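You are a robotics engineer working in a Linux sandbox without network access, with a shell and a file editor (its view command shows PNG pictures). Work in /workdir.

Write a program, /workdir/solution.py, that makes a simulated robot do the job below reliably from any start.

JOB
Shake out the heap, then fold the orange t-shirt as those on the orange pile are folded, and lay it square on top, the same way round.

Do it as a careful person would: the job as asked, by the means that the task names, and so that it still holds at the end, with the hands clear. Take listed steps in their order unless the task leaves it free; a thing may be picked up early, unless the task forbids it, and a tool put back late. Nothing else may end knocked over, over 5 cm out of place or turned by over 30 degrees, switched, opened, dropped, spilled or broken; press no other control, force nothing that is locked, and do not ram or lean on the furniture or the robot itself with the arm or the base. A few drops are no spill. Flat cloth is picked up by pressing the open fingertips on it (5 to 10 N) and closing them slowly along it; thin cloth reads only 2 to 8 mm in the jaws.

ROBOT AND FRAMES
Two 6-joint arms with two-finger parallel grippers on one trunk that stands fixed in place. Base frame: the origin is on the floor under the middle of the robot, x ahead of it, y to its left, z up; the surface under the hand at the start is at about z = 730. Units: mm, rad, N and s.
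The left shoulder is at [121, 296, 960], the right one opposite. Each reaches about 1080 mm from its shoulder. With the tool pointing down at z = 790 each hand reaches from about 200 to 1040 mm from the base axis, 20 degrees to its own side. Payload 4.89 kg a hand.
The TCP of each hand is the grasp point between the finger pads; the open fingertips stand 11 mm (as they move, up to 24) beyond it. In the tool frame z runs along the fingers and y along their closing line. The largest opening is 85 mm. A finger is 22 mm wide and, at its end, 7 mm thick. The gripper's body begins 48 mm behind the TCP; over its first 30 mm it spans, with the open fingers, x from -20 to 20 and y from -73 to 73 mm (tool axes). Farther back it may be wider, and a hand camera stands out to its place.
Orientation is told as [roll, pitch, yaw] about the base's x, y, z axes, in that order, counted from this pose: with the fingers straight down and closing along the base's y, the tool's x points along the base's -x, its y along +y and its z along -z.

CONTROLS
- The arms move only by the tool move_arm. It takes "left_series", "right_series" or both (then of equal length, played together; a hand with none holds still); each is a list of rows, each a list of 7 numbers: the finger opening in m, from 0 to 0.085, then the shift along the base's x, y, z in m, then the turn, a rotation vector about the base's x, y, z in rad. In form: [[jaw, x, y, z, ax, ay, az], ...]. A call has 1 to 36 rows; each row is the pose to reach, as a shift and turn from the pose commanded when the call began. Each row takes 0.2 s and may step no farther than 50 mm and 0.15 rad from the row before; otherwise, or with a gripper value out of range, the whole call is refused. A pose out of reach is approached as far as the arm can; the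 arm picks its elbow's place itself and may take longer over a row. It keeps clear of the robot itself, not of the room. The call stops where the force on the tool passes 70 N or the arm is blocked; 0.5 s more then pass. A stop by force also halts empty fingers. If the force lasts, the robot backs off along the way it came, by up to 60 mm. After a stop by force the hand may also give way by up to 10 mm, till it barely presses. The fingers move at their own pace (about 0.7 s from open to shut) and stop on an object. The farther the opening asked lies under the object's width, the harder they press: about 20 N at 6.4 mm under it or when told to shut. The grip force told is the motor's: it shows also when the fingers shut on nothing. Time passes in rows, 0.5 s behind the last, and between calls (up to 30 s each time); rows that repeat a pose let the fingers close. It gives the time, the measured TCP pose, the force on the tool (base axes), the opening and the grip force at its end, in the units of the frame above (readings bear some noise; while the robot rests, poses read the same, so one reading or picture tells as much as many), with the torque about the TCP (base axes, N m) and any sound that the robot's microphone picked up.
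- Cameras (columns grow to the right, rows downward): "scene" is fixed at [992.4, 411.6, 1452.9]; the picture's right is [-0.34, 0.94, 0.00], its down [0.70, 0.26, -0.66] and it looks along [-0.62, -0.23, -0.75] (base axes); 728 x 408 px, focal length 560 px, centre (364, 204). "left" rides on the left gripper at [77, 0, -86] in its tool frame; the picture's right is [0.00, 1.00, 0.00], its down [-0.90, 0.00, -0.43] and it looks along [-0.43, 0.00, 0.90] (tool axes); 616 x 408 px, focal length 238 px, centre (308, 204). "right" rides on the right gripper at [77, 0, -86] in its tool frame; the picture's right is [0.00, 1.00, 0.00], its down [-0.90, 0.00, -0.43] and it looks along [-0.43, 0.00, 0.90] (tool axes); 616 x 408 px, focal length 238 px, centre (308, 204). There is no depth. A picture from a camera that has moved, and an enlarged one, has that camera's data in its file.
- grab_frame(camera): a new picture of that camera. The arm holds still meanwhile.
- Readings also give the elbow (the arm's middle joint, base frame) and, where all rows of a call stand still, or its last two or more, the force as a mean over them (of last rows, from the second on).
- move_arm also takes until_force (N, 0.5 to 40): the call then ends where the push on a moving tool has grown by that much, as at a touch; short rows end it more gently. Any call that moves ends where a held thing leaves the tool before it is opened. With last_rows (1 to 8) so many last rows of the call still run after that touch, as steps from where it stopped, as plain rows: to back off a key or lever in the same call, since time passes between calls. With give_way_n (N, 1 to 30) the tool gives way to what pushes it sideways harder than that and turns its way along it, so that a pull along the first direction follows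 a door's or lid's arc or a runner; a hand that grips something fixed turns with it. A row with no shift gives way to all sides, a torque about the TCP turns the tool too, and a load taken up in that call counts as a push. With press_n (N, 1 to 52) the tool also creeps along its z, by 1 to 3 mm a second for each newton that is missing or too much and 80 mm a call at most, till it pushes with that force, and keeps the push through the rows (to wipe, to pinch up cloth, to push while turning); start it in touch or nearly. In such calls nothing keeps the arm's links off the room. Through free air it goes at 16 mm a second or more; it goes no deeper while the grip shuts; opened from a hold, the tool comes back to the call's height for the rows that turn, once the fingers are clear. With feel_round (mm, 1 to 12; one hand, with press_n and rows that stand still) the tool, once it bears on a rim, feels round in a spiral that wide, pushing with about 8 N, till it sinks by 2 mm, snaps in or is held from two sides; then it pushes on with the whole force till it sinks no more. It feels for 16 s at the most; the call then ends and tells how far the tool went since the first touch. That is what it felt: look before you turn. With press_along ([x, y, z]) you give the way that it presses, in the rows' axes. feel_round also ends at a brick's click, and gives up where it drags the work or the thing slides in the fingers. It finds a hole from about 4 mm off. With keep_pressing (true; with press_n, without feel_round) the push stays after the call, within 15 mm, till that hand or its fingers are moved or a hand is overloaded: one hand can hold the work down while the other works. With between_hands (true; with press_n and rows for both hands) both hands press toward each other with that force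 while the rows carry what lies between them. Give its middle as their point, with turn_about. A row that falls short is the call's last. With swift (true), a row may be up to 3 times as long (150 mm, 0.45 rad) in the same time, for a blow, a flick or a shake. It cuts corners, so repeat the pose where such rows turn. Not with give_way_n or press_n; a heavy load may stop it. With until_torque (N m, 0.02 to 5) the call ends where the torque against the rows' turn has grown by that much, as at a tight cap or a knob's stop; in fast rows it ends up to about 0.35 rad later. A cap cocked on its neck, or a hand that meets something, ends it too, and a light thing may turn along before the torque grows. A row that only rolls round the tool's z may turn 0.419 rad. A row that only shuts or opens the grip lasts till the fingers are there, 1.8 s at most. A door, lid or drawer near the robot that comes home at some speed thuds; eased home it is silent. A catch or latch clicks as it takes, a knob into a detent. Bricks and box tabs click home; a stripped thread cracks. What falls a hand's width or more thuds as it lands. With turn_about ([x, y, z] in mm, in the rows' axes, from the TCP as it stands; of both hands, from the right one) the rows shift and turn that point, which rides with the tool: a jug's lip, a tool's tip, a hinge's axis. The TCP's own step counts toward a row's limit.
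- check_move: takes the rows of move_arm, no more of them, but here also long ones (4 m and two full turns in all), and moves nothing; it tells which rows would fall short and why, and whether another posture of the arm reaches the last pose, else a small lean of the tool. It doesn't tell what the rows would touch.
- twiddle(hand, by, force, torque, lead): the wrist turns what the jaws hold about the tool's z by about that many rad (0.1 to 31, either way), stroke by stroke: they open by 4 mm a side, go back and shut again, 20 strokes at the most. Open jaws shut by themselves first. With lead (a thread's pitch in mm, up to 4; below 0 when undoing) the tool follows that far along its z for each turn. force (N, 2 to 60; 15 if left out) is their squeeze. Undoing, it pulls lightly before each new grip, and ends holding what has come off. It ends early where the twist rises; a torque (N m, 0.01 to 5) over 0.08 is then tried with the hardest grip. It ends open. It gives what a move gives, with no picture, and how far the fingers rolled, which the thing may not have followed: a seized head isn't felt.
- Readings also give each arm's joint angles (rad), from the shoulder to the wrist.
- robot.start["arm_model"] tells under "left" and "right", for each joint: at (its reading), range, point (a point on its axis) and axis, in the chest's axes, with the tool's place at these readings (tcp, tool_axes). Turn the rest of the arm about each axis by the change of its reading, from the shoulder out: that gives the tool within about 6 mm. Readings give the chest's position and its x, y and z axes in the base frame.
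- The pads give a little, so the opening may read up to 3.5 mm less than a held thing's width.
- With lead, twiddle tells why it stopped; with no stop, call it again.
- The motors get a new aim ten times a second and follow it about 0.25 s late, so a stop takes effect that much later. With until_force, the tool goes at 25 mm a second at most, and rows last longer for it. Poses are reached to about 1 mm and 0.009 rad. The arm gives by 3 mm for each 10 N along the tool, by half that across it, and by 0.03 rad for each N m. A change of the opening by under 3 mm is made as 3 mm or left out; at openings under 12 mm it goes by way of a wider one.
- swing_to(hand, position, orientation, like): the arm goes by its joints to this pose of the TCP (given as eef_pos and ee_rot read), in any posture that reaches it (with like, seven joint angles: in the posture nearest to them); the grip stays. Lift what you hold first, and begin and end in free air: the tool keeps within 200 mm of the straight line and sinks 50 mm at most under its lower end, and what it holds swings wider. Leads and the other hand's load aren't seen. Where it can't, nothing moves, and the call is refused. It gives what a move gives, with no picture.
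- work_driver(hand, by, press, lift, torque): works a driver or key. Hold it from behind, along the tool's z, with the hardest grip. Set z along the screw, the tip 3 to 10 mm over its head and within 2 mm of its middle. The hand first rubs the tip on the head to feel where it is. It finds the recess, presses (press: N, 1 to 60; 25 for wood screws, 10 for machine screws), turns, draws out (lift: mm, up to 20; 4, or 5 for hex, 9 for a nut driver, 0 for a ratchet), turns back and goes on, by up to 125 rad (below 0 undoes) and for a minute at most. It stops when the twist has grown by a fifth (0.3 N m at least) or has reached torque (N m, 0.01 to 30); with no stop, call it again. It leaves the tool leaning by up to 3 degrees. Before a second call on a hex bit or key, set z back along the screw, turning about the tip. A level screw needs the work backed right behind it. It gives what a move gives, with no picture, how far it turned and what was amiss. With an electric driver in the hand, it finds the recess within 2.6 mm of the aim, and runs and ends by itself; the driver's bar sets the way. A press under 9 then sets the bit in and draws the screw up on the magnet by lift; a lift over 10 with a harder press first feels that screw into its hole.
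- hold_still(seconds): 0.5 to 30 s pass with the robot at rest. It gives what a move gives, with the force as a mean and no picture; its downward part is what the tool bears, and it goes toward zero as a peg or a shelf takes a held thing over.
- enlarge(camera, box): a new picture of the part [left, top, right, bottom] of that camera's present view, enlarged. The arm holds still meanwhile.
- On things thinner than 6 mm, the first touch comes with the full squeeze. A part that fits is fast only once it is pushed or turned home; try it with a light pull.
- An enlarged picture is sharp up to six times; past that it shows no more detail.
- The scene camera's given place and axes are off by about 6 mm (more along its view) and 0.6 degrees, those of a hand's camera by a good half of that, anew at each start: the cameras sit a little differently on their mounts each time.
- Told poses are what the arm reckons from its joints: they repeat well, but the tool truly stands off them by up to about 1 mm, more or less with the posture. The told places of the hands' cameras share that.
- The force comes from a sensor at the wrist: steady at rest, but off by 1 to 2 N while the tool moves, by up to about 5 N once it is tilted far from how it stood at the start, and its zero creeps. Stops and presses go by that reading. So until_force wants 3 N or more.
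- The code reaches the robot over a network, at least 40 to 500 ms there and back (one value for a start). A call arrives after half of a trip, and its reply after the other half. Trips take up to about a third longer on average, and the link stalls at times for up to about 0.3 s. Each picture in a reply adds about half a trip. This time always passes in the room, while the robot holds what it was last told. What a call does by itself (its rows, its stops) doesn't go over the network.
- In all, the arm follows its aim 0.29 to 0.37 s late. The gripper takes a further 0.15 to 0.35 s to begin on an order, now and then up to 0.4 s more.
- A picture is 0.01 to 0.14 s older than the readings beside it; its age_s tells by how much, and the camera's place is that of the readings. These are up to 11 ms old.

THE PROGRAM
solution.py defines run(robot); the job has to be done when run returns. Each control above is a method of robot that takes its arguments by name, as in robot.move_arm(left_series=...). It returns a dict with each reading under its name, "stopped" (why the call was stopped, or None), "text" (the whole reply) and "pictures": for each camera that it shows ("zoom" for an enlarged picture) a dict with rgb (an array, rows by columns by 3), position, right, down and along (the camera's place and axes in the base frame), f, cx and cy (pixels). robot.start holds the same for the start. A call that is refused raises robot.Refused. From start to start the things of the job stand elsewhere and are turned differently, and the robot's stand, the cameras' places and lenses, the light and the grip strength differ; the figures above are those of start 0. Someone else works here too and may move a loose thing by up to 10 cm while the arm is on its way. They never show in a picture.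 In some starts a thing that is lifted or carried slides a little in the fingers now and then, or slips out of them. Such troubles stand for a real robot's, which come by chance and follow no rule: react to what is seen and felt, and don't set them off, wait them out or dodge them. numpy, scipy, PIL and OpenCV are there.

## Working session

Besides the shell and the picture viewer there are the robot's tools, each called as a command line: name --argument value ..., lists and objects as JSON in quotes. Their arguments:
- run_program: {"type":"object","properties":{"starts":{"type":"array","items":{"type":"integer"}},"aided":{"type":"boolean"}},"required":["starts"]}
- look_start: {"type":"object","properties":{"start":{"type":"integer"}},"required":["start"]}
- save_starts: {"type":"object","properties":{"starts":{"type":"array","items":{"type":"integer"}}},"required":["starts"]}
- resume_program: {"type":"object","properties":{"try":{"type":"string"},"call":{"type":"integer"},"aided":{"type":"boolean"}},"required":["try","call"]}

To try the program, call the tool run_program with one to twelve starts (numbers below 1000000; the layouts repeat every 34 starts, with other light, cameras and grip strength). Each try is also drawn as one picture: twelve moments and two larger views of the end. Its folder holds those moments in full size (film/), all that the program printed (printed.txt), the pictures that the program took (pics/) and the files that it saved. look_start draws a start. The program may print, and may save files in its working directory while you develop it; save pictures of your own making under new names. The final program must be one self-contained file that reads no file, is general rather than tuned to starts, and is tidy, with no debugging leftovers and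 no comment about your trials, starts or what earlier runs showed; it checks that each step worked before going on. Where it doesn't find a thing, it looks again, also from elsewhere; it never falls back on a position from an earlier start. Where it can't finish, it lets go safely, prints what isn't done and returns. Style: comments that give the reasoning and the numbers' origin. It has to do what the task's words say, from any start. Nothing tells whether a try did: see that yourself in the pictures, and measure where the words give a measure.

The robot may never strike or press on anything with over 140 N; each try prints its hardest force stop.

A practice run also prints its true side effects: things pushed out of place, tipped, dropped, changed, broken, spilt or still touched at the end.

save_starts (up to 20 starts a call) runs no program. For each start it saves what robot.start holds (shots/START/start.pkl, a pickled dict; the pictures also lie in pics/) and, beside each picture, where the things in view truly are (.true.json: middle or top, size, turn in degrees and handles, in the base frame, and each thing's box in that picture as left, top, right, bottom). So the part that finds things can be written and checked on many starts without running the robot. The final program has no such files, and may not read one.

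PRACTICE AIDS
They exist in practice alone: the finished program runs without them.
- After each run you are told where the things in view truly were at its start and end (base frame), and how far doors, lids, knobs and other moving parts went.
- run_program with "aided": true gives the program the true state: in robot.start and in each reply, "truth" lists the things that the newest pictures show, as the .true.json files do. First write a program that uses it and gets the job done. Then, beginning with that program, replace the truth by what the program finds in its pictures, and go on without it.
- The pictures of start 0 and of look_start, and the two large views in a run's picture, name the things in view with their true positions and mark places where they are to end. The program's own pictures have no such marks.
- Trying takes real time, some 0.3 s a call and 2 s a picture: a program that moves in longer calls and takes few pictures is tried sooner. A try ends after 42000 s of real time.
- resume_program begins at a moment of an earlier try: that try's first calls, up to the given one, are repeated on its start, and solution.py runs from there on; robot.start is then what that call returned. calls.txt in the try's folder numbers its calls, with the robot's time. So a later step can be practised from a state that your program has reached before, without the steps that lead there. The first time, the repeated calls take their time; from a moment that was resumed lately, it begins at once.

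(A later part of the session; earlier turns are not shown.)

View /workdir/view/a.png

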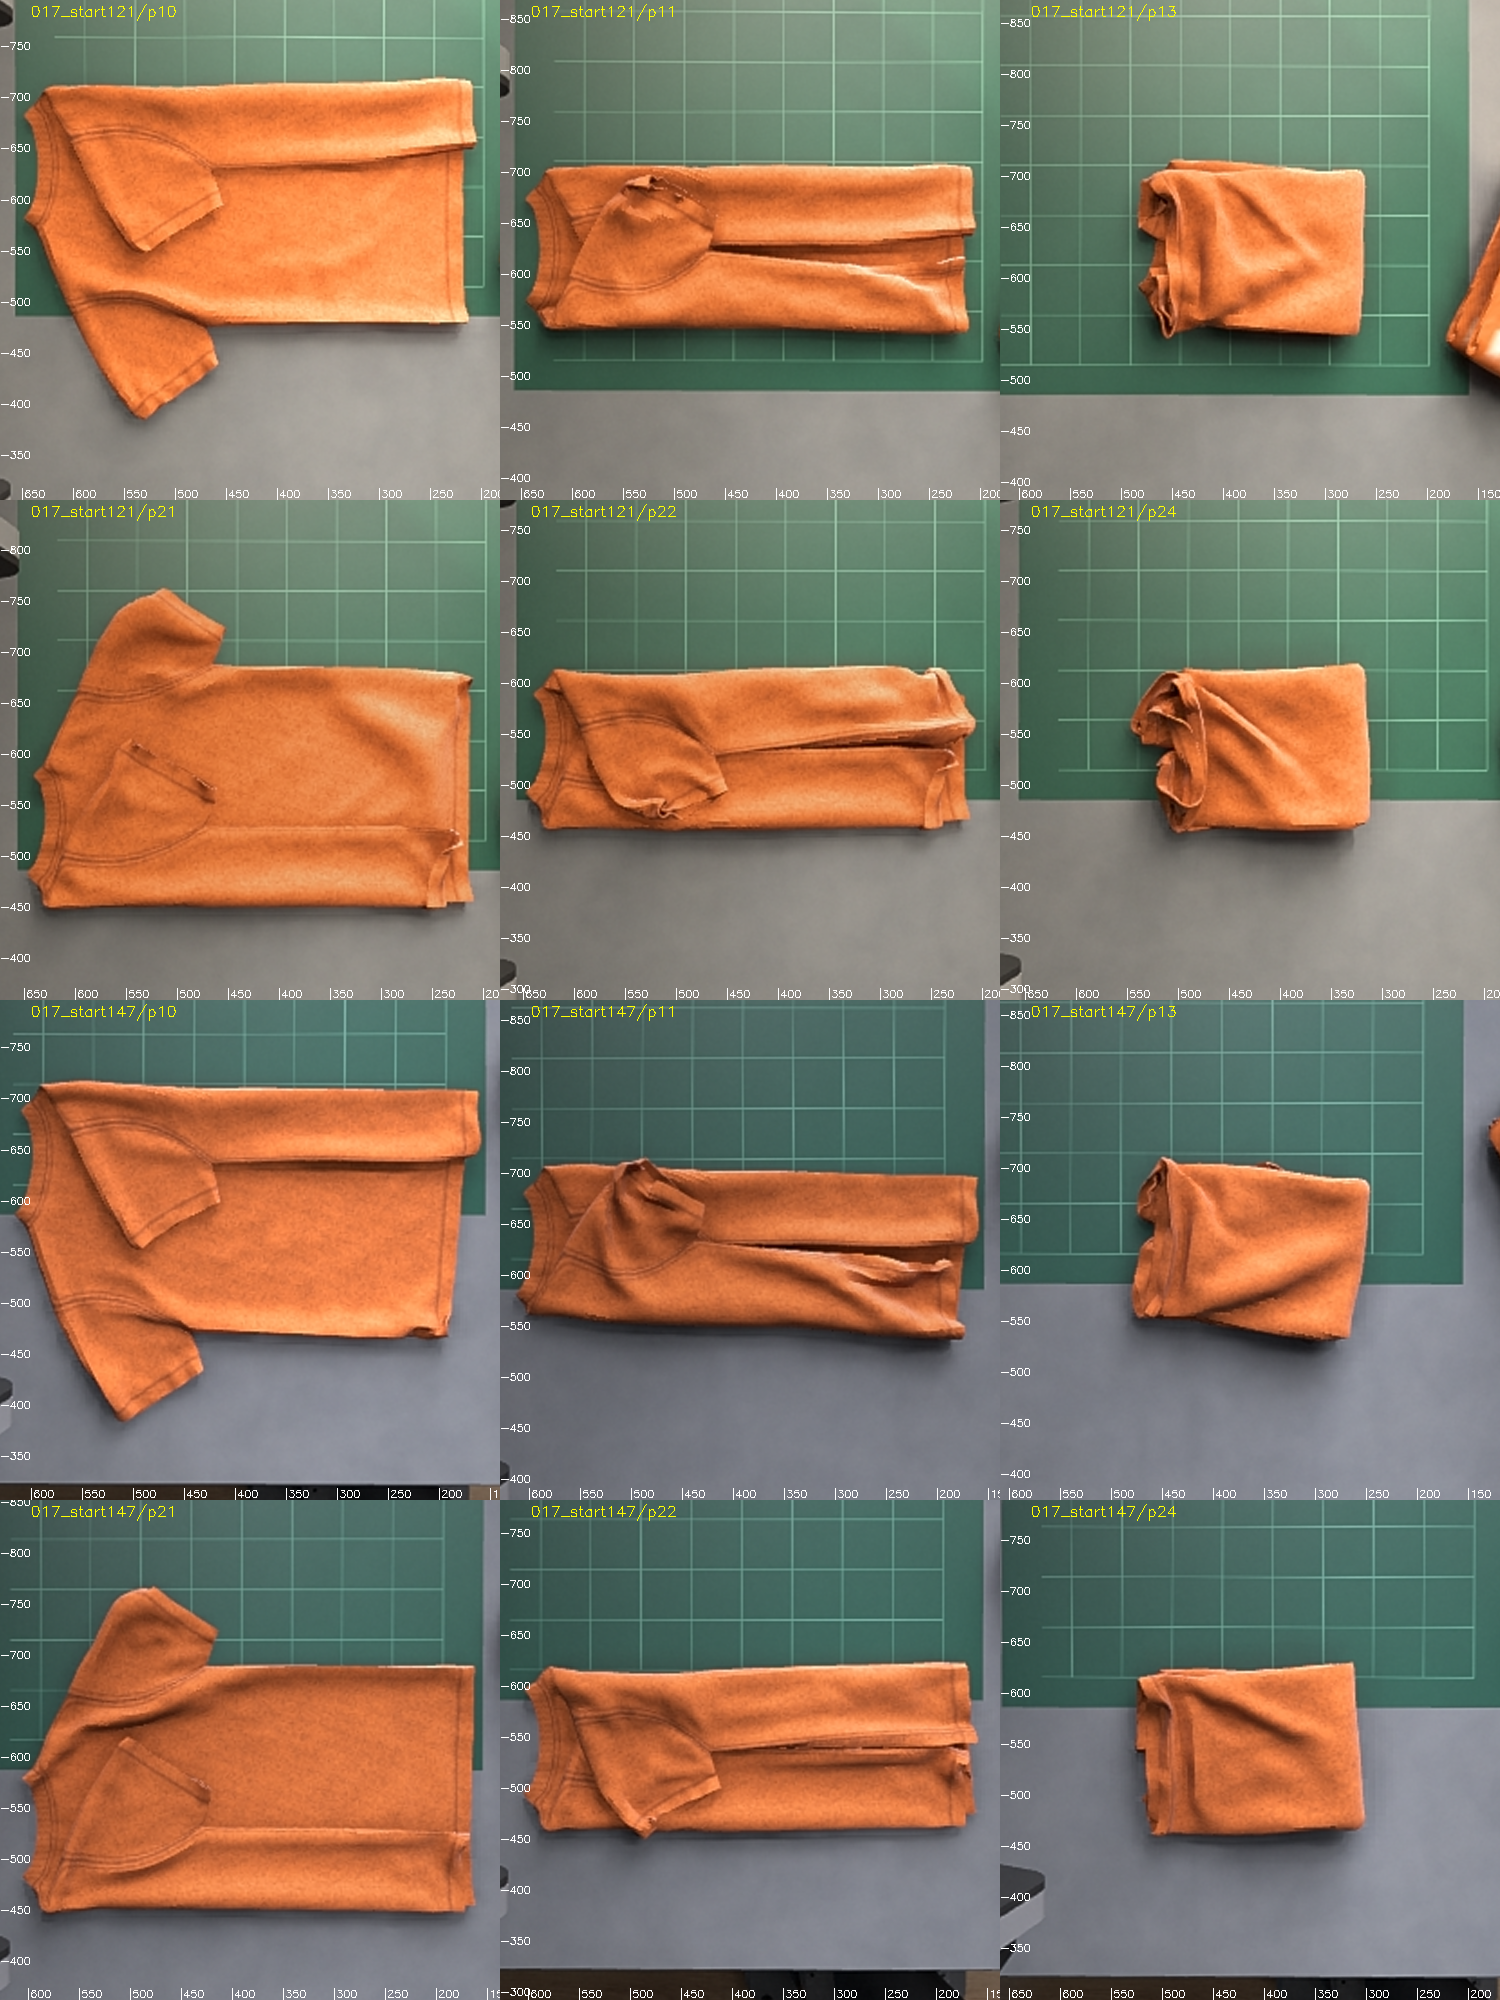

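```bash
cd /workdir; cat src/a_head.py src/b_arms.py
```

```text
"""Shake out the orange t-shirt, fold it like those on the pile and lay it on top.

1. Survey: the table's edges, the pile (place, turn, height) and the free lane to its left.
2. Shake out: a cloth that hangs from one point has a corner lowest, and one that hangs from two
   corners lays itself open when it is drawn down onto the table. That is repeated until the hem
   shows; hung from its hem, the shirt comes to lie flat, and it is laid with the print up.
3. Fold: lifted along one fold line, the shirt drops that side behind it and is laid on its face.
   The other side is folded over, then the hem is folded up to the collar.
4. Stack: the pack is lifted by its fold and drawn onto the pile with the print up.

Every step is checked in the jaws and in a picture; a spoilt fold is shaken out again.
Lengths are in mm, in the base frame; a height is counted from the table.
"""
import math
import pickle  # DEV
import time  # DEV
import traceback  # DEV
from collections import namedtuple

import cv2
import numpy as np
from scipy import ndimage
from scipy.spatial.transform import Rotation

HANDS = ("left", "right")
TABLE_Z = 730.0
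UP = np.array([0.0, 0.0, 1.0])
AHEAD, LEFT = np.array([1.0, 0.0]), np.array([0.0, 1.0])

# The shirt, as measured flat: hem to collar points, width of the body, collar's middle to sleeve tip.
SHIRT_LENGTH, SHIRT_WIDTH, SLEEVE_REACH = 427.0, 312.0, 238.0


class Setback(Exception):
    """A step did not work; the message tells what was seen or felt."""


def log(*a):  # DEV
    with open("log.txt", "a") as f:  # DEV
        print(*[np.round(x, 1).tolist() if isinstance(x, (np.ndarray, float)) else x for x in a], file=f)  # DEV
  # DEV
  # DEV
def unit(v):
    return np.asarray(v, float) / max(np.linalg.norm(v), 1e-9)


def distance(a, b):
    return np.linalg.norm(np.subtract(a, b), axis=-1)


def wrap(angle):
    return (angle + math.pi) % (2 * math.pi) - math.pi


def heading(v):
    return math.atan2(v[1], v[0])


def direction(angle):
    return np.array([math.cos(angle), math.sin(angle)])


def across(v):
    return np.array([-v[1], v[0]])


def above(xy, height):
    return np.array([xy[0], xy[1], TABLE_Z + height])


# ---------------------------------------------------------------- the arms' shape

# A pose is that of the shut fingertips, which stand TIP beyond the TCP; None means "as before".
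Pose = namedtuple("Pose", "tip rot jaw", defaults=(None, None, None))
TIP = 24.0
BASE = {"left": np.array([60.0, 420.0, 960.0]), "right": np.array([60.0, -420.0, 960.0])}


def tool(yaw, tilt=0.0):
    """A hand that points down, tilted about its closing line so that both fingertips stay level."""
    return Rotation.from_euler("yz", [-tilt, yaw])


def leant(rot, lean):
    """rot with the fingers swung toward the level vector lean, by its length in rad."""
    return Rotation.from_rotvec([lean[1], -lean[0], 0.0]) * rot


class Arm:
    """An arm as capsules, elbow up; the lengths are those of robot.start["arm_model"].

    The hands work as little as 140 mm apart, and the robot's own check lets grippers meet.
    """
    RADII = np.array([60, 60, 50, 55, 38, 40, 40, 40, 40, 20, 12, 20.0])
    GAPS = np.array([40, 40, 40, 48, 40, 40, 12, 12, 12, 12, 12, 12.0])  # the robot wants more room round its links

    def __init__(self, hand, tip, rot):
        ahead, closing, back = rot.as_matrix().T
        side = 1 if hand == "left" else -1
        shoulder = BASE[hand]
        wrist = tip + (242 + TIP) * back
        radius = max(distance(wrist[:2], shoulder[:2]), 135.0)
        self.heading = heading(wrist - shoulder) + side * math.asin(134 / radius)
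        self.roll = wrap(heading(closing) - math.pi / 2 - self.heading)
        forward = np.array([*direction(self.heading), 0.0])
        inward = side * np.array([forward[1], -forward[0], 0.0])
        offset = unit(np.cross(side * inward, back))
        knuckle = wrist + 100 * offset
        level, rise = (knuckle - shoulder) @ forward, knuckle[2] - shoulder[2]
        span = math.hypot(level, rise)
        pitch = math.atan2(rise, level) + math.acos(min(1.0, (425 ** 2 + span ** 2 - 392 ** 2) / (2 * 425 * span)))
        elbow = shoulder + 425 * (math.cos(pitch) * forward + math.sin(pitch) * UP)
        camera = tip - 77 * ahead + (86 + TIP) * back
        self.links = np.array([
            (shoulder - 100 * UP, shoulder + 20 * UP), (shoulder + 38 * inward, shoulder + 158 * inward),
            (shoulder + 138 * inward, elbow + 138 * inward), (elbow + 27 * inward, elbow + 147 * inward),
            (elbow + 7 * inward, knuckle - 127 * inward), (knuckle - 147 * inward, knuckle - 7 * inward),
            (knuckle + 10 * offset, knuckle - 110 * offset), (wrist + 20 * back, wrist - 100 * back),
            (wrist - 100 * back, tip + 124 * back), (tip + 99 * back - 35 * closing, tip + 99 * back + 35 * closing),
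            (tip + 74 * back, tip + 14 * back), (camera, camera)])
        # Under 0, the arm is stretched out, or its wrist is too near its own base.
        self.room = min(795 - span, radius - 195, self.gaps(self, slice(3))[:, 5:].min() - 45)

    def gaps(self, other, links=slice(None)):
        mine = self.links[links]
        points = mine[:, :1] + np.linspace(0, 1, 10)[:, None] * (mine[:, 1:] - mine[:, :1])
        along = other.links[:, 1] - other.links[:, 0]
        apart = points[:, :, None] - other.links[:, 0]
        share = np.clip((apart * along).sum(-1) / np.maximum((along * along).sum(-1), 1e-9), 0, 1)
        nearest = np.linalg.norm(apart - share[..., None] * along, axis=-1).min(1)
        return nearest - self.RADII[links, None] - self.RADII

    def clearance(self, other):
        return (self.gaps(other) - np.maximum.outer(self.GAPS, self.GAPS)).min()


def eased(poses, leans):
    """Leans (hand -> level vector, starting from those given) with which both arms can take their poses."""
    def arm(hand, lean):
        return Arm(hand, poses[hand].tip, leant(poses[hand].rot, lean))

    def strain(arms):
        return -sum(min(0.0, room) for room in (
            arms["left"].room, arms["right"].room, arms["left"].clearance(arms["right"])))

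    arms = {hand: arm(hand, leans.get(hand, (0, 0))) for hand in HANDS}
    least = strain(arms)
    while least > 0:
        trials = [(hand, lean + 0.08 * step) for hand, lean in leans.items() for step in (AHEAD, -AHEAD, LEFT, -LEFT)]
        trials = [(hand, lean, {**arms, hand: arm(hand, lean)}) for hand, lean in trials if np.linalg.norm(lean) < 1.2]
        strains = [strain(trial[2]) for trial in trials]
        if not trials or min(strains) > max(least - 1, 0):
            break
        hand, lean, arms = trials[int(np.argmin(strains))]
        leans, least = {**leans, hand: lean}, min(strains)
    return leans


def choose_grips(spots, closings, turn=0.0, slew=0.6):
    """For each hand the (yaw, tilt) that pinches most nearly upright and along the heading asked.

    The wrist must be left room to turn on by turn. Gives None if the spots can't be reached together.
    """
    usable = {}
    for hand, spot in spots.items():
        options = sorted(
            (2 * abs(off) + 2.5 * tilt ** 2 + 0.5 * abs(tilt) + 0.05 * abs(yaw), yaw, tilt)
            for off in np.arange(-slew, slew + 0.01, 0.2) for tilt in np.arange(-0.7, 0.71, 0.1)
            for yaw in (wrap(closings[hand] + off + math.pi / 2), wrap(closings[hand] + off - math.pi / 2)))
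        usable[hand] = []
        for cost, yaw, tilt in options:
            arm = Arm(hand, above(spot, 0), tool(yaw, tilt))
            if arm.room > -5 and max(abs(arm.roll), abs(arm.roll + turn)) < 2.5:
                usable[hand].append((cost, (yaw, tilt), arm))
            if len(usable[hand]) >= (30 if len(spots) > 1 else 1):
                break
    if len(spots) == 1:
        return {hand: found[0][1] for hand, found in usable.items() if found} or None
    pairs = sorted(((a, b) for a in usable["left"] for b in usable["right"]), key=lambda ab: ab[0][0] + ab[1][0])
    return next(({"left": a[1], "right": b[1]} for a, b in pairs if a[2].clearance(b[2]) > 3), None)


# ---------------------------------------------------------------- moving

def between(start, end, count):
    """count even steps from one set of poses (hand -> Pose) to another."""
    turns = {hand: (end[hand].rot * start[hand].rot.inv()).as_rotvec() for hand in end}
    return [{hand: Pose(start[hand].tip + share * (end[hand].tip - start[hand].tip),
                        Rotation.from_rotvec(share * turns[hand]) * start[hand].rot,
                        start[hand].jaw + share * (end[hand].jaw - start[hand].jaw)) for hand in end}
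            for share in np.arange(1, count + 1) / count]


def rows_needed(start, end, pace, turn):
    return max(1, *(math.ceil(max(distance(end[hand].tip, start[hand].tip) / pace,
                                  (end[hand].rot * start[hand].rot.inv()).magnitude() / turn) - 1e-6) for hand in end))


class Hands:
    """Moves the hands through poses in the base frame, and remembers what they were last told."""

    def __init__(self, robot):
        self.robot = robot
        self.reply = robot.start
        self.pose = {hand: self.measured(hand, min(85.0, self.reply[hand + "_opening"])) for hand in HANDS}
        self.calls = 0  # DEV

    def measured(self, hand, jaw):
        rot = Rotation.from_euler("xyz", self.reply[hand + "_ee_rot"])
        return Pose(np.array(self.reply[hand + "_eef_pos"]) - TIP * rot.apply(UP), rot, jaw)

    def holds(self, hand):
        """Two layers of the shirt read 1.5 mm in the shut jaws, empty jaws 0."""
        return self.pose[hand].jaw < 1 and self.reply[hand + "_opening"] > 0.6

    def play(self, rows, **options):
        """Sends rows (each hand -> Pose) as they are; raises Setback where the hands don't get there."""
        def tcp(pose):
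            return pose.tip + TIP * pose.rot.apply(UP)

        for first in range(0, len(rows), 36):
            chunk = rows[first:first + 36]
            series = {hand + "_series": [
                [float(v) for v in (row[hand].jaw / 1000, *(tcp(row[hand]) - tcp(self.pose[hand])) / 1000,
                                    *(row[hand].rot * self.pose[hand].rot.inv()).as_rotvec())]
                for row in chunk] for hand in chunk[0]}
            t, c = time.time(), self.reply["clock"]  # DEV
            self.reply = self.robot.move_arm(**series, **options)
            by_feel = "press_n" in options or "until_force" in options
            short = False
            for hand, aim in chunk[-1].items():
                got = self.measured(hand, aim.jaw)
                miss = distance(got.tip, aim.tip)
                self.pose[hand] = got if by_feel or self.reply["stopped"] or miss > 8 else aim
                short |= miss > 25
                if miss > 8 and not by_feel:  # DEV
                    log("   SHORT", hand, aim.tip, got.tip, self.reply["text"][-300:].replace("\n", "; "))  # DEV
            self.calls += 1  # DEV
            log("  call", self.calls, "t=%.1f dt=%.1f real %.0f" % (self.reply["clock"], self.reply["clock"] - c, time.time() - t), (self.reply["stopped"] or "")[:90], *["%s %s o=%.1f" % (h[0], self.measured(h, 0).tip.round().tolist(), self.reply[h + "_opening"]) for h in chunk[0]], *[np.array(self.reply[h + "_contact_force"]) for h in chunk[0] if by_feel])  # DEV
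            if not by_feel and (short or self.reply["stopped"]):
                raise Setback(self.reply["stopped"] or "an arm fell short of its aim")

    def move(self, *steps, pace=45.0, **options):
        """Goes straight from step to step (hand -> Pose, and maybe "pace" in mm a row of 0.2 s).

        An empty step holds still for a row. The hands lean where reach or the other arm asks for it,
        but not wide open fingers near the table, which have to stay level.
        """
        hands = [hand for hand in HANDS if any(hand in step for step in steps)]
        swift = max(step.get("pace", pace) for step in steps) > 45
        turn = 0.4 if swift else 0.145  # rad a row; move_arm allows 0.45 and 0.15
        last = before = {hand: self.pose[hand] for hand in hands}
        rows, leans = [], {}
        for step in steps:
            aim = {hand: Pose(*(old if new is None else new for new, old in zip(step.get(hand, Pose()), last[hand])))
                   for hand in hands}
            for row in between(last, aim, rows_needed(last, aim, step.get("pace", pace), 0.85 * turn)):
                if any(distance(row[hand].tip, before[hand].tip) > 0.1 for hand in hands):
                    leans = eased({**self.pose, **row}, {
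                        hand: 0.8 * leans.get(hand, np.zeros(2)) for hand, pose in row.items()
                        if pose.jaw <= 30 or pose.tip[2] > TABLE_Z + 45})
                row = {hand: pose._replace(rot=leant(pose.rot, leans.get(hand, (0, 0)))) for hand, pose in row.items()}
                rows += between(before, row, rows_needed(before, row, 140, turn))
                before = row
            last = aim
        self.play(rows, **(dict(options, swift=True) if swift else options))

    def way_to(self, aims):
        """Steps that take empty hands up and over to aims, turning by the side where the wrist has no stop."""
        half = {}
        for hand, aim in aims.items():
            now = self.pose[hand]
            start, end = Arm(hand, now.tip, now.rot), Arm(hand, aim.tip, aim.rot)
            tip = (now.tip + aim.tip) / 2
            half[hand] = Pose(above(tip, max(tip[2] - TABLE_Z, 150)),  # the bottles stand up to 115 high
                              tool((start.heading + start.roll + end.heading + end.roll) / 2))
        rise = {hand: Pose(above(pose.tip, 120)) for hand, pose in self.pose.items() if pose.tip[2] < TABLE_Z + 100}
        return [dict(step, pace=125) for step in (rise, half, aims) if step]

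    def pinch(self, spots, grips, jaw=40.0, thickness=4.0):
        """Presses the open fingers on the cloth at spots (hand -> xy) and shuts them; tries up to three times."""
        def over(hands, height, jaw):
            # Shutting lengthens the fingers, so the open ones touch 13 mm lower, along the tool's own axis.
            return {hand: Pose(above(spots[hand], thickness + 11 * abs(math.sin(grips[hand][1])))
                               + height * tool(*grips[hand]).apply(UP), tool(*grips[hand]), jaw) for hand in hands}

        self.move(*self.way_to(over(spots, 115, jaw)), over(spots, 30, jaw), over(spots, 6, jaw), pace=100)
        empty = list(spots)
        for attempt in range(3):
            if attempt:
                jaw += 10
                self.move(over(empty, 14, 0), over(empty, 14, jaw), over(empty, 6, jaw))
            self.play([{hand: self.pose[hand]._replace(jaw=opening) for hand in empty}
                       for opening in [jaw] * 4 + [0.0]], press_n=7)
            empty = [hand for hand in empty if not self.holds(hand)]
            if not empty:
                return
        raise Setback("the fingers shut on nothing")

    def carry(self, *steps, **options):
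        """Moves as move does, and makes sure that no hand has lost its cloth on the way."""
        holding = [hand for hand in HANDS if self.holds(hand)]
        self.move(*steps, **options)
        if not all(self.holds(hand) for hand in holding):
            raise Setback("the shirt slipped out of the fingers")

    def let_go(self, onward=np.zeros(2)):
        """Opens the shut hands and draws them on and up, so that they comb the pinched edge flat."""
        shut = {hand: pose for hand, pose in self.pose.items() if pose.jaw < 1}
        if shut:
            self.move({hand: Pose(jaw=30) for hand in shut},
                      {hand: Pose(pose.tip + [*(30 * onward), 4]) for hand, pose in shut.items()},
                      {hand: Pose(pose.tip + [*(50 * onward), 55]) for hand, pose in shut.items()}, pace=30)


class Span:
    """Both hands on a level line, holding cloth; it is moved and turned about its middle as one."""

    def __init__(self, hands, grips):
        left, right = (hands.pose[hand].tip[:2] for hand in HANDS)
        self.middle, self.gap, self.angle = (left + right) / 2, distance(left, right), heading(left - right)
        self.yaws = {hand: grips[hand][0] for hand in HANDS}

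    def at(self, middle, height, angle=math.pi / 2, lean=(0, 0)):
        """angle is the heading from the right hand to the left one."""
        turn = wrap(angle - self.angle)
        return {hand: Pose(above(middle + side * self.gap / 2 * direction(angle), height),
                           leant(tool(self.yaws[hand] + turn), lean)) for hand, side in zip(HANDS, (1, -1))}

    def hoist(self, middle, height, clear, angle=math.pi / 2):
        """Steps from where it was pinched to that place; it starts to turn at the height clear."""
        turn = wrap(angle - self.angle)
        return [self.at(self.middle, 40, self.angle), self.at(self.middle, clear, self.angle)] + [
            self.at(self.middle + share * (middle - self.middle), clear + min(1, 1.5 * share) * (height - clear),
                    self.angle + share * turn) for share in (0.25, 0.5, 0.75, 1)]


def shakes(pose_at, height, drop, count):
    """Steps that jerk a hanging cloth down and up; pose_at gives the hands' poses for a height."""
    return [{}] + [dict(pose_at(height - dip), pace=140) for dip in (drop, 0)] * count + [{}]
```

```bash
cd /workdir; cat src/c_sight.py
```

```text
# ---------------------------------------------------------------- seeing

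# Pictures are redrawn as seen from straight above, on a grid that covers all that the arms reach.
CELL = 2.0
GRID = np.stack(np.meshgrid(np.arange(150, 1100, CELL), np.arange(-360, 900, CELL), indexing="ij"), -1)
CAMERA_TILT = 0.44  # a hand's camera looks toward the fingers by so many rad
WIDE_BOX, CLOSE_BOX = [100, 0, 516, 276], [188, 124, 428, 283]  # the open fingers only reach into their corners


def top_view(picture, height, image):
    """image (in the picture's pixels) on GRID, true for what lies at that height; 0 outside the picture."""
    rays = np.dstack([GRID, np.full(GRID.shape[:2], TABLE_Z + height)]) - picture["position"]
    scale = picture["f"] / np.maximum(rays @ picture["along"], 1.0)
    column = picture["cx"] - 0.5 + scale * (rays @ picture["right"])
    row = picture["cy"] - 0.5 + scale * (rays @ picture["down"])
    return cv2.remap(image, column.astype(np.float32), row.astype(np.float32), cv2.INTER_LINEAR)


def colours(picture, height):
    """The top view's red, green and blue, with the colour cast taken out by the grey of the table."""
    rgb = np.moveaxis(top_view(picture, height, cv2.GaussianBlur(picture["rgb"], (0, 0), 0.8)).astype(float), -1, 0)
    grey = (rgb.min(0) > 0.7 * rgb.max(0)) & (rgb.max(0) > 60) & (rgb.max(0) < 240)
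    cast = np.median(rgb[:, grey] / rgb[1, grey], axis=1) if grey.any() else np.ones(3)
    return np.where(rgb < 250, rgb / cast[:, None, None], rgb)


def is_orange(r, g, b):
    """By ratios, which hold in light and shade (about r : g : b = 10 : 5 : 2.5) until the sun clips the red."""
    return ((r > 28) & (r - b > 0.42 * r) & (g - b > 0.10 * (r - b)) & (r - g > 0.2 * (r - b))
            | (r > 235) & (r - b > 52))


def patches(mask):
    """The mask's connected patches, the largest first, without threads and without the gaps that the print leaves."""
    filled = ndimage.binary_fill_holes(ndimage.binary_closing(mask, iterations=3))
    labels, _ = ndimage.label(ndimage.binary_opening(filled, np.ones((4, 4))))
    sizes = np.bincount(labels.ravel())[1:]
    return [labels == k + 1 for k in np.argsort(-sizes)[:4] if sizes[k] * CELL ** 2 > 1500]


def table_edge(picture, axis, start):
    """Going down that axis of GRID from start, the first straight border that is not the mat's or a shirt's."""
    r, g, b = rgb = colours(picture, 0)
    ignored = ndimage.binary_dilation((g > 1.2 * r) | (r > 2.4 * b) & (r > 120) | (rgb.sum(0) == 0), iterations=4)
    level = np.log(rgb + 10)
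    step = np.abs(np.roll(level, 2, axis + 1) - np.roll(level, -2, axis + 1)).max(0)
    along = GRID[..., 1 - axis]
    band = (abs(along - start[1 - axis]) < 260) & ~ignored
    share = ((step > 0.16) & band).sum(1 - axis) / np.maximum(band.sum(1 - axis), 200)
    places = GRID[..., axis].max(1 - axis)
    found = places[(share > 0.6) & (places < start[axis])]
    return found.max() - 3 if len(found) else None


class Outline:
    """A patch of orange cloth: its points, its rim and the points of white print on it."""

    def __init__(self, mask, rgb):
        inner = ndimage.binary_erosion(mask, iterations=4)
        self.points = GRID[mask]
        self.rim = GRID[mask & ~ndimage.binary_erosion(mask)]
        self.print = GRID[inner & (rgb.min(0) > 0.68 * rgb.max(0)) & ~is_orange(*rgb)]
        self.area = len(self.points) * CELL ** 2
        self.face_up = len(self.print) * CELL ** 2 > 1200  # the whole print has 6000 mm2

    def extreme(self, toward):
        return self.rim[np.argmax(self.rim @ toward)]

    def outward(self, tip):
        return unit(tip - self.points[distance(self.points, tip) < 45].mean(0))

    def is_corner(self, tip):
        """A straight edge fills half of a circle round it, a square corner a quarter."""
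        return (distance(self.points, tip) < 40).sum() * CELL ** 2 < 0.40 * math.pi * 40 ** 2

    def ends(self):
        hull = cv2.convexHull(self.rim.astype(np.float32))[:, 0].astype(float)
        spans = distance(hull[:, None], hull)
        return hull[list(np.unravel_index(spans.argmax(), spans.shape))]

    def box(self, toward):
        """The least rectangle round it: middle, the axis nearest to toward, length and width, share filled."""
        middle, _, degrees = cv2.minAreaRect(self.rim.astype(np.float32))
        axis = max((direction(math.radians(degrees + 90 * k)) for k in range(4)), key=lambda a: a @ toward)
        length, width = np.ptp(self.rim @ axis) + CELL, np.ptp(self.rim @ across(axis)) + CELL
        return np.array(middle, float), axis, length, width, self.area / (length * width)

    def edge_at(self, point, toward):
        """Where the line through point along toward leaves the cloth."""
        offsets = self.points - point
        on_line = abs(offsets @ across(toward)) < 5
        if not on_line.any():
            raise Setback("the shirt is not where its outline leads one to expect")
        return point + toward * (offsets[on_line] @ toward).max()

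    def hem(self):
        """The hem's two corners and the direction to the collar, if the hem lies open; else None.

        No other part of the shirt ends in a rectangle as wide as the body and 150 mm deep.
        """
        points, best, most = self.points[::3], None, 0.86
        for angle in np.arange(0, 2 * math.pi, 0.05):
            up = direction(angle)
            depth, side = points @ up - (self.rim @ up).min(), points @ across(up)
            width = np.ptp(side[depth < 150])
            filled = 3 * CELL ** 2 * (depth < 150).sum() / (150 * max(width, 1))
            if abs(width - SHIRT_WIDTH) < 48 and filled > most:
                best, most = up, filled
        if best is None:
            return None
        end = self.rim[self.rim @ best < (self.rim @ best).min() + 150]
        return [end[np.argmax(end @ (side * across(best) - best))] for side in (1, -1)], best

    def collar(self, hem_middle, up):
        """Fits the line of collar and shoulders: the middle of the collar's points, its axis, the mean misfit."""
        sides = np.arange(-120, 121, 4)
        fits = []
        for turn in np.arange(-0.24, 0.25, 0.04):
            axis = direction(heading(up) + turn)
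            origin = hem_middle + SHIRT_LENGTH * up
            bins = np.clip(np.round((self.rim - origin) @ across(axis) / 4).astype(int) + 50, 0, 100)
            skyline = np.full(101, -200.0)
            np.maximum.at(skyline, bins, (self.rim - origin) @ axis)
            for shift in range(-64, 65, 4):
                misses = skyline[(sides + shift) // 4 + 50] + shoulder_drop(sides)
                level = np.median(misses)
                fits.append((np.abs(misses - level).mean(), origin + shift * across(axis) + level * axis, axis))
        misfit, middle, axis = min(fits, key=lambda fit: fit[0])
        return middle, axis, misfit


def shoulder_drop(side):
    """How far the shirt's top edge lies under the collar's points, which stand 48 mm from the middle."""
    return np.where(np.abs(side) < 48, 10 * (1 - (side / 48) ** 2), 0.5 * (np.abs(side) - 48))


class Pile(namedtuple("Pile", "middle axis length width height print_middle")):
    """The pile's outline; its axis points to the collar."""

    def hides(self, picture, height, margin):
        """The cells of a top view for that height which the pile covers, grown by margin."""
        corners = self.middle + np.array([
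            i * (self.length / 2 + margin) * self.axis + j * (self.width / 2 + margin) * across(self.axis)
            for i in (1, -1) for j in (1, -1)])
        eye, rise = picture["position"][:2], picture["position"][2] - TABLE_Z
        seen = np.vstack([eye + (corners - eye) * (rise - height) / (rise - level) for level in (0, self.height)])
        cells = np.round((seen - GRID[0, 0]) / CELL)[:, ::-1].astype(np.int32)
        return cv2.fillConvexPoly(np.zeros(GRID.shape[:2], np.uint8), cv2.convexHull(cells), 1) > 0

    def left_edge(self):
        return self.middle[1] + (self.length * abs(self.axis[1]) + self.width * abs(self.axis[0])) / 2
```

```bash
cd /workdir; sed -n 1,330p src/d_job.py
```

```text
# ---------------------------------------------------------------- the job

PARKED = Pose(np.array([350.0, -320.0, 980.0]), tool(0.5), 40)  # the right hand, out of the way and the view


class Job:
    def __init__(self, robot):
        self.robot = robot
        self.hands = Hands(robot)
        self.camera_error = np.zeros(2)
        self.near = self.right = None  # the table's edges
        self.pile = None
        self.wall = None  # the y at which other things begin, left of the pile
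        self.over_pile = False  # the shirt has been carried there
        self.shots = 0  # DEV

    # ------------------------------------------------------------ looking

    def picture(self, xy, box, yaw=math.pi / 2, height=640):
        """An enlarged picture, straight down from the left hand's camera at that place."""
        rot = tool(yaw, -CAMERA_TILT)
        tip = above(xy, height) - rot.apply([-77, 0, 86 + TIP])
        self.hands.move(*self.hands.way_to({"left": Pose(tip, rot, 85), "right": PARKED}))
        reply = self.robot.enlarge(camera="left", box=box)
        picture = reply["pictures"]["zoom"]
        picture = dict(picture, position=np.array(picture["position"]) - [*self.camera_error, 0])
        self.hands.calls += 1  # DEV
        self.shots += 1  # DEV
        pickle.dump(dict(picture, truth=reply.get("truth")), open("p%02d.pkl" % self.shots, "wb"))  # DEV
        log("picture", self.shots, [(x["own_corners"], x["neck"], x["lies_open"], x["top_z"]) for x in (reply.get("truth") or []) if x["name"] == "orange t-shirt"])  # DEV
        return picture

    def outlines(self, picture, height, without=None):
        """The patches of cloth over the table; the floor beyond its edges is nearly as orange."""
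        rgb = colours(picture, height)
        eye, rise = picture["position"][:2], picture["position"][2] - TABLE_Z
        ground = eye + (GRID - eye) * rise / (rise - height)
        mask = is_orange(*rgb) & (ground[..., 0] > self.near + 2) & (ground[..., 1] > self.right + 2)
        if without is not None:
            mask &= ~without
        return [Outline(patch, rgb) for patch in patches(mask)]

    def align_camera(self):
        """The camera sits a little off on its mount. Turned half round, it errs by as much the other way."""
        place = np.array([460.0, 380.0])  # near the shoulder, where the hand can turn at that height
        cell = np.round((place - GRID[0, 0]) / CELL).astype(int)
        window = np.s_[cell[0] - 56:cell[0] + 200, cell[1] - 50:cell[1] + 50]  # what the fingers hide in neither view
        turned, usual = (np.log(colours(self.picture(place, WIDE_BOX, yaw), 0)[1][window] + 10)
                         for yaw in (-math.pi / 2, math.pi / 2))
        shift, match = cv2.phaseCorrelate(turned, usual, cv2.createHanningWindow(usual.shape[::-1], cv2.CV_64F))
        if match > 0.1 and math.hypot(*shift) * CELL < 50:
            self.camera_error = np.array(shift[::-1]) * CELL / 2
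        log("camera error", self.camera_error, 100 * match)  # DEV

    def survey(self):
        self.align_camera()
        for y in (260, 60, 460, 160):
            picture = self.picture((600, y), WIDE_BOX)
            self.near = self.near or table_edge(picture, 0, (600, y - 100))
            self.right = table_edge(picture, 1, (600, y)) or GRID[0, 0, 1]
            found = self.near and self.find_pile(picture, 40)
            self.pile = found and self.measure_pile(found)
            if self.pile:
                break
        else:
            raise Setback("the pile of folded shirts was not found")
        self.feel_pile()
        log("survey", self.near, self.right, self.pile, self.pile.left_edge())  # DEV

    def find_pile(self, picture, height):
        """Folded shirts make a well filled rectangle with the print nearer to the fold than to the collar."""
        for outline in self.outlines(picture, height):
            if outline.face_up:
                print_middle = outline.print.mean(0)
                middle, axis, length, width, filled = outline.box(unit(outline.points.mean(0) - print_middle))
                log("pile?", middle, axis, length, width, 100 * filled, print_middle, len(outline.print) * 4)  # DEV
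                if filled > 0.82 and 200 < length < 270 and 160 < width < 230:
                    return Pile(middle, axis, length, width, height, print_middle)
        return None

    def measure_pile(self, guess):
        return self.find_pile(self.pile_picture(guess), guess.height)

    def pile_picture(self, pile):
        return self.picture(pile.middle, CLOSE_BOX, height=540)

    def feel_pile(self):
        """The pile's height, by a touch: there is no depth in the pictures."""
        start = Pose(above(self.pile.middle, 125), tool(math.pi / 2), 0)
        self.hands.move(*self.hands.way_to({"left": start}))
        self.hands.move({"left": Pose(above(self.pile.middle, 10))}, pace=12, until_force=3.5)
        height = self.hands.pose["left"].tip[2] - TABLE_Z
        self.hands.move({"left": start._replace(jaw=40)})
        self.pile = self.pile._replace(height=height)

    def look(self, height=5.0):
        """The shirt's outline in the lane left of the pile, true for an edge at that height."""
        for shift in (0, -200, 220):
            picture = self.picture((self.near + 330, self.pile.left_edge() + 385 + shift), WIDE_BOX)
            if self.pile_has_moved(picture):
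                self.pile = self.measure_pile(self.pile) or self.pile
                picture = self.picture((self.near + 330, self.pile.left_edge() + 385 + shift), WIDE_BOX)
            self.wall = self.wall or self.find_wall(picture)
            found = self.outlines(picture, height, self.pile.hides(picture, height, 6))
            if found and found[0].area > 6000:
                log("look: area", found[0].area, "print", len(found[0].print) * 4, "wall", self.wall)  # DEV
                return found[0]
        raise Setback("the shirt was not found on the table")

    def pile_has_moved(self, picture):
        """Whether anything but plain cloth shows where the pile's top was, outside its print."""
        rgb = colours(picture, self.pile.height)
        plain = self.pile._replace(height=0).hides(picture, 0, -14) & (distance(GRID, self.pile.print_middle) > 75)
        return (plain & (rgb.sum(0) > 0) & ~is_orange(*rgb)).sum() * CELL ** 2 > 1200

    def find_wall(self, picture):
        """Where the lane ends on the left: at what is much darker than the table, or blue."""
        r, g, b = rgb = colours(picture, 0)
        edge = self.pile.left_edge()
        searched = (abs(GRID[..., 0] - picture["position"][0]) < 250) & (GRID[..., 1] > edge + 400) & (rgb.sum(0) > 0)
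        grey = np.median(rgb.max(0)[searched])
        thing = searched & ((rgb.max(0) < 0.3 * grey) & ~is_orange(r, g, b) | (b > 1.5 * r) & (b > 1.2 * g))
        return GRID[ndimage.binary_opening(thing, iterations=4)][:, 1].min(initial=edge + 520)

    # ------------------------------------------------------------ shaking out

    def shake_out(self, last):
        """Goes on till the shirt lies flat with the print up; gives its outline, hem corners and collar.

        last tells how it was laid last: by "one" hand, by "two" corners, by the "hem", or None in any other way.
        """
        pairs = hem_lays = 0  # such lays since it last hung from one hand
        for _ in range(12):
            shirt = self.look()
            hem = last in ("two", "hem") and shirt.hem()
            try:
                if hem:
                    corners, up = hem
                    collar, axis, misfit = shirt.collar(np.mean(corners, 0), up)
                    length = distance(collar, np.mean(corners, 0))
                    log("hem", corners[0], corners[1], "collar", collar, "misfit", misfit, "length", length, shirt.face_up)  # DEV
                    flat = misfit < 5 and length > SHIRT_LENGTH - 16 and distance(*corners) > SHIRT_WIDTH - 30
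                    if flat and shirt.face_up and self.crease_grips(shirt, corners, collar, axis):
                        return shirt, corners, collar, axis
                    # Laid by its sleeves, the shirt has its shoulders hanging over the print: no telling yet.
                    turn_over = last == "hem" and not shirt.face_up
                    if hem_lays < 3 and self.lay_by_hem(corners, up, turn_over):
                        last, hem_lays = "hem", hem_lays + 1
                        continue
                tips = self.two_corners(shirt, last, pairs)
                if tips is not None and self.lay_by_corners(shirt, tips):
                    last, pairs = "two", pairs + 1
                    continue
                self.lay_by_one(shirt, last)
                last, pairs, hem_lays = "one", 0, 0
            except Setback as setback:
                print("While shaking out:", setback)
                log("SETBACK", setback)  # DEV
                last, pairs = "one" if self.put_down() else None, 0
        raise Setback("the shirt could not be laid flat")

    @staticmethod
    def two_corners(shirt, last, pairs):
        """The two corners to take next, or None."""
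        if last == "one":
            # Only corners are more than 440 mm apart: both sleeves, or a sleeve and the far hem corner.
            tips = shirt.ends()
            return tips if distance(*tips) > 440 else None
        if last != "two" or pairs > 2:
            return None
        # Laid by a sleeve and a hem corner, the other sleeve lies farthest, on the side of that hem corner.
        held = [shirt.extreme(side * LEFT - 0.6 * AHEAD) for side in (1, -1)]
        offsets = shirt.rim - np.mean(held, 0)
        far = shirt.rim[np.argmax(offsets[:, 0] + 0.25 * abs(offsets[:, 1]))]
        other = max(held, key=lambda tip: distance(tip, far))
        return [far, other] if shirt.is_corner(far) and distance(far, other) > 290 else None

    def lay_by_one(self, shirt, last):
        """Lifts the shirt by a tip, shakes it and lays it out long."""
        middle = self.one_hand_way()[1] if last == "one" else shirt.points.mean(0)
        rim = shirt.rim[distance(shirt.rim, middle).argsort()[::-1]]
        while len(rim):
            outward = shirt.outward(rim[0])
            spots = {"left": rim[0] - 10 * outward}
            grips = choose_grips(spots, {"left": heading(outward)})
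            if grips:
                log("ONE", spots)  # DEV
                self.hands.pinch(spots, grips)
                return self.lay_long("left")
            rim = rim[distance(rim, rim[0]) > 60]
        raise Setback("the shirt lies out of reach")

    def one_hand_way(self):
        """A diagonal of the lane: from before the pile's left edge to where only the left hand reaches."""
        start = np.array([max(self.near + 90, 330), self.pile.left_edge() + 20])
        return start, start + (390, 380)

    def lay_long(self, hand):
        start, end = self.one_hand_way()
        if hand == "right":
            end = start + (470, 100)
        now = self.hands.pose[hand]
        other = {"right": PARKED} if hand == "left" else {"left": Pose(above(start + (150, 420), 350))}
        arm = Arm(hand, now.tip, now.rot)
        yaw = min((heading(end - start) + side * math.pi / 2 for side in (-1, 1)),
                  key=lambda option: abs(arm.heading + arm.roll - option))

        def at(height):
            return {hand: Pose(above(start, height), tool(yaw))}

        # 620 mm lifts the longest diagonal (510) clear of the table, and of the pile.
        half = self.hands.way_to(at(620))[-2][hand]
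        self.hands.carry({hand: Pose(now.tip + 60 * UP), "pace": 35},
                         {hand: half._replace(tip=above(half.tip, 420))}, {**at(620), **other},
                         *shakes(at, 620, 130, 2), {}, at(525), {hand: Pose(above(end, 14)), "pace": 70}, pace=90)
        self.hands.let_go()

    def take_two(self, spots, closings, jaw=40.0):
        """Pinches both spots, the left hand the one more to the left; gives their Span, or None if out of reach."""
        order = sorted(range(2), key=lambda k: 0.3 * spots[k][0] - spots[k][1])
        for order in (order, order[::-1]):
            places = {hand: spots[k] for hand, k in zip(HANDS, order)}
            turn = wrap(math.pi / 2 - heading(places["left"] - places["right"]))
            grips = abs(turn) < 2.0 and choose_grips(places, {hand: closings[k] for hand, k in zip(HANDS, order)}, turn)
            if grips:
                self.hands.pinch(places, grips, jaw)
                return Span(self.hands, grips)
        return None

    def draw_down(self, span, end, way, hang, drag, shake_steps=()):
        """Lays what hangs from the span, moving along way (+-AHEAD); the part that lies is dragged smooth."""
        start = end - way * (hang + drag)
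        lean = -0.45 * way  # the fingers trail, so that the pinched edge falls forward
        self.hands.carry(*shake_steps, span.at(start, hang + 40), {}, {}, pace=85)
        self.hands.carry(span.at(start + 10 * way, hang), span.at(end - (0.6 * drag + 25) * way, 45, lean=lean),
                         dict(span.at(end, 13, lean=lean), pace=30), pace=55)
        self.hands.let_go(way)

    def lay_by_corners(self, shirt, tips):
        """Hangs the shirt between two tips, drawn taut, shakes it and lays it down toward the robot."""
        outwards = [shirt.outward(tip) for tip in tips]
        log("TWO", tips[0], tips[1])  # DEV
        span = self.take_two([tip - 10 * out for tip, out in zip(tips, outwards)], [heading(out) for out in outwards])
        if span is None:
            return False
        hang, edge = 335, self.pile.left_edge()  # from the line of the sleeve tips down to the hem
        middle = np.array([640.0, edge + 195])
        span.gap -= 15
        self.hands.carry(*span.hoist(middle, hang + 50, 150), {}, pace=90)
        left, right = (self.hands.pose[hand].tip for hand in HANDS)
        self.hands.carry({"right": Pose(right - [0, max(560 - span.gap, 10), 0])}, pace=10, until_force=3.5)
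        span.gap = distance(left, self.hands.pose["right"].tip) - 16
        middle[1] = min(middle[1], self.wall - 40 - span.gap / 2)
        log("taut", span.gap)  # DEV
        end = np.array([max(self.near + 70, 345), middle[1]])
        self.draw_down(span, end, -AHEAD, hang, 40, [span.at(middle, hang + 50)] + shakes(
            lambda height: span.at(middle, height), hang + 50, 120, 2))
        return True

    def lay_by_hem(self, corners, up, turn_over):
        """Hangs the shirt from its hem and lays it flat.

        Pinched along the hem, the cloth leaves the fingers sideways and lies down as it was. To be turned
        over it must leave them straight down, so it is then pinched across the hem.
        """
        along = unit(corners[1] - corners[0])
        inset, closing = (15, up) if turn_over else (9, along)
        log("HEM", turn_over)  # DEV
        spots = [corners[0] + inset * along + 8 * up, corners[1] - inset * along + 8 * up]
        span = self.take_two(spots, [heading(closing)] * 2, 38)
        if span is None:
            return False
        # What was on top faces the way that up points, as turned with the span; drawn away from it, it stays on top.
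        facing = direction(heading(up) + math.pi / 2 - span.angle)[0] * (-1 if turn_over else 1)
        edge = self.pile.left_edge()
        if facing < 0:
            way, end = AHEAD, np.array([max(self.near + 25, 320) + SHIRT_LENGTH, edge + 205])
        else:
            way, end = -AHEAD, np.array([max(self.near + 70, 380), edge + 230])
        hang = SHIRT_LENGTH - 5
        middle = np.array([np.clip(end[0] - way[0] * hang, 430, 660), end[1]])
        span.gap = min(span.gap + 6, SHIRT_WIDTH)
        self.draw_down(span, end, way, hang, 35, span.hoist(middle, hang + 60, 200) + shakes(
            lambda height: span.at(middle, height), hang + 60, 110, 2))
        return True

    def put_down(self):
        """After a setback: lays what is still held out in the lane and frees the hands; tells if there was any."""
        holding = [hand for hand in HANDS if self.hands.holds(hand)]
        try:
            idle = [hand for hand in HANDS if hand not in holding[:1]]
            self.hands.move({hand: Pose(jaw=40) for hand in idle}, {}, {})
            if holding:
                self.hands.move({hand: Pose(self.hands.pose[hand].tip + 40 * UP) for hand in HANDS})
                self.lay_long(holding[0])
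        except Setback:
            self.hands.let_go()
            return False
        return bool(holding)

    # ------------------------------------------------------------ folding

    def fold_width(self):
        """The folds open a little while the pack hangs, by 10 mm where it is held and 25 mm at its ends."""
        return self.pile.width - 16

    def crease_grips(self, shirt, corners, collar, axis):
        """Spots and grips at both ends of the fold line on the table's right, if they can be reached."""
        half = self.fold_width() / 2
        inner, outer = sorted(corners, key=lambda corner: -corner[1])
        along, side = unit(outer - inner), across(axis) * -np.sign(across(axis)[1])
        up = across(along) * np.sign(across(along) @ axis)
        # At the hem, front and back are not sewn together and may end 10 mm apart: the pinch has to take both.
        spots = {"left": shirt.edge_at(collar + half * side, axis) - 13 * axis,
                 "right": shirt.edge_at((inner + outer) / 2 + half * along, -up) + 22 * up}
        turn = wrap(math.pi / 2 - heading(spots["left"] - spots["right"]))
        grips = abs(axis[0]) > 0.8 and choose_grips(spots, {"left": heading(side), "right": heading(along)}, turn, 0.4)
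        return (spots, grips) if grips else None

    def fold_first_side(self, shirt, corners, collar, axis):
        """Lifts the shirt along that line and lays it on its face, collar to the left; gives the way it was drawn."""
        spots, grips = self.crease_grips(shirt, corners, collar, axis)
        log("CREASE", spots, grips)  # DEV
        self.hands.pinch(spots, grips, 34)
        span = Span(self.hands, grips)
        span.gap += 8  # a slack line would hang in swags, which lie down as pleats
        way = AHEAD if axis[0] < 0 else -AHEAD  # where the print faces after the turn
        edge = self.pile.left_edge()
        end = np.array([700 if way[0] > 0 else 460, edge + np.clip(self.wall - edge - 416, 34, 48) + span.gap / 2])
        hang = SLEEVE_REACH + self.fold_width() / 2
```

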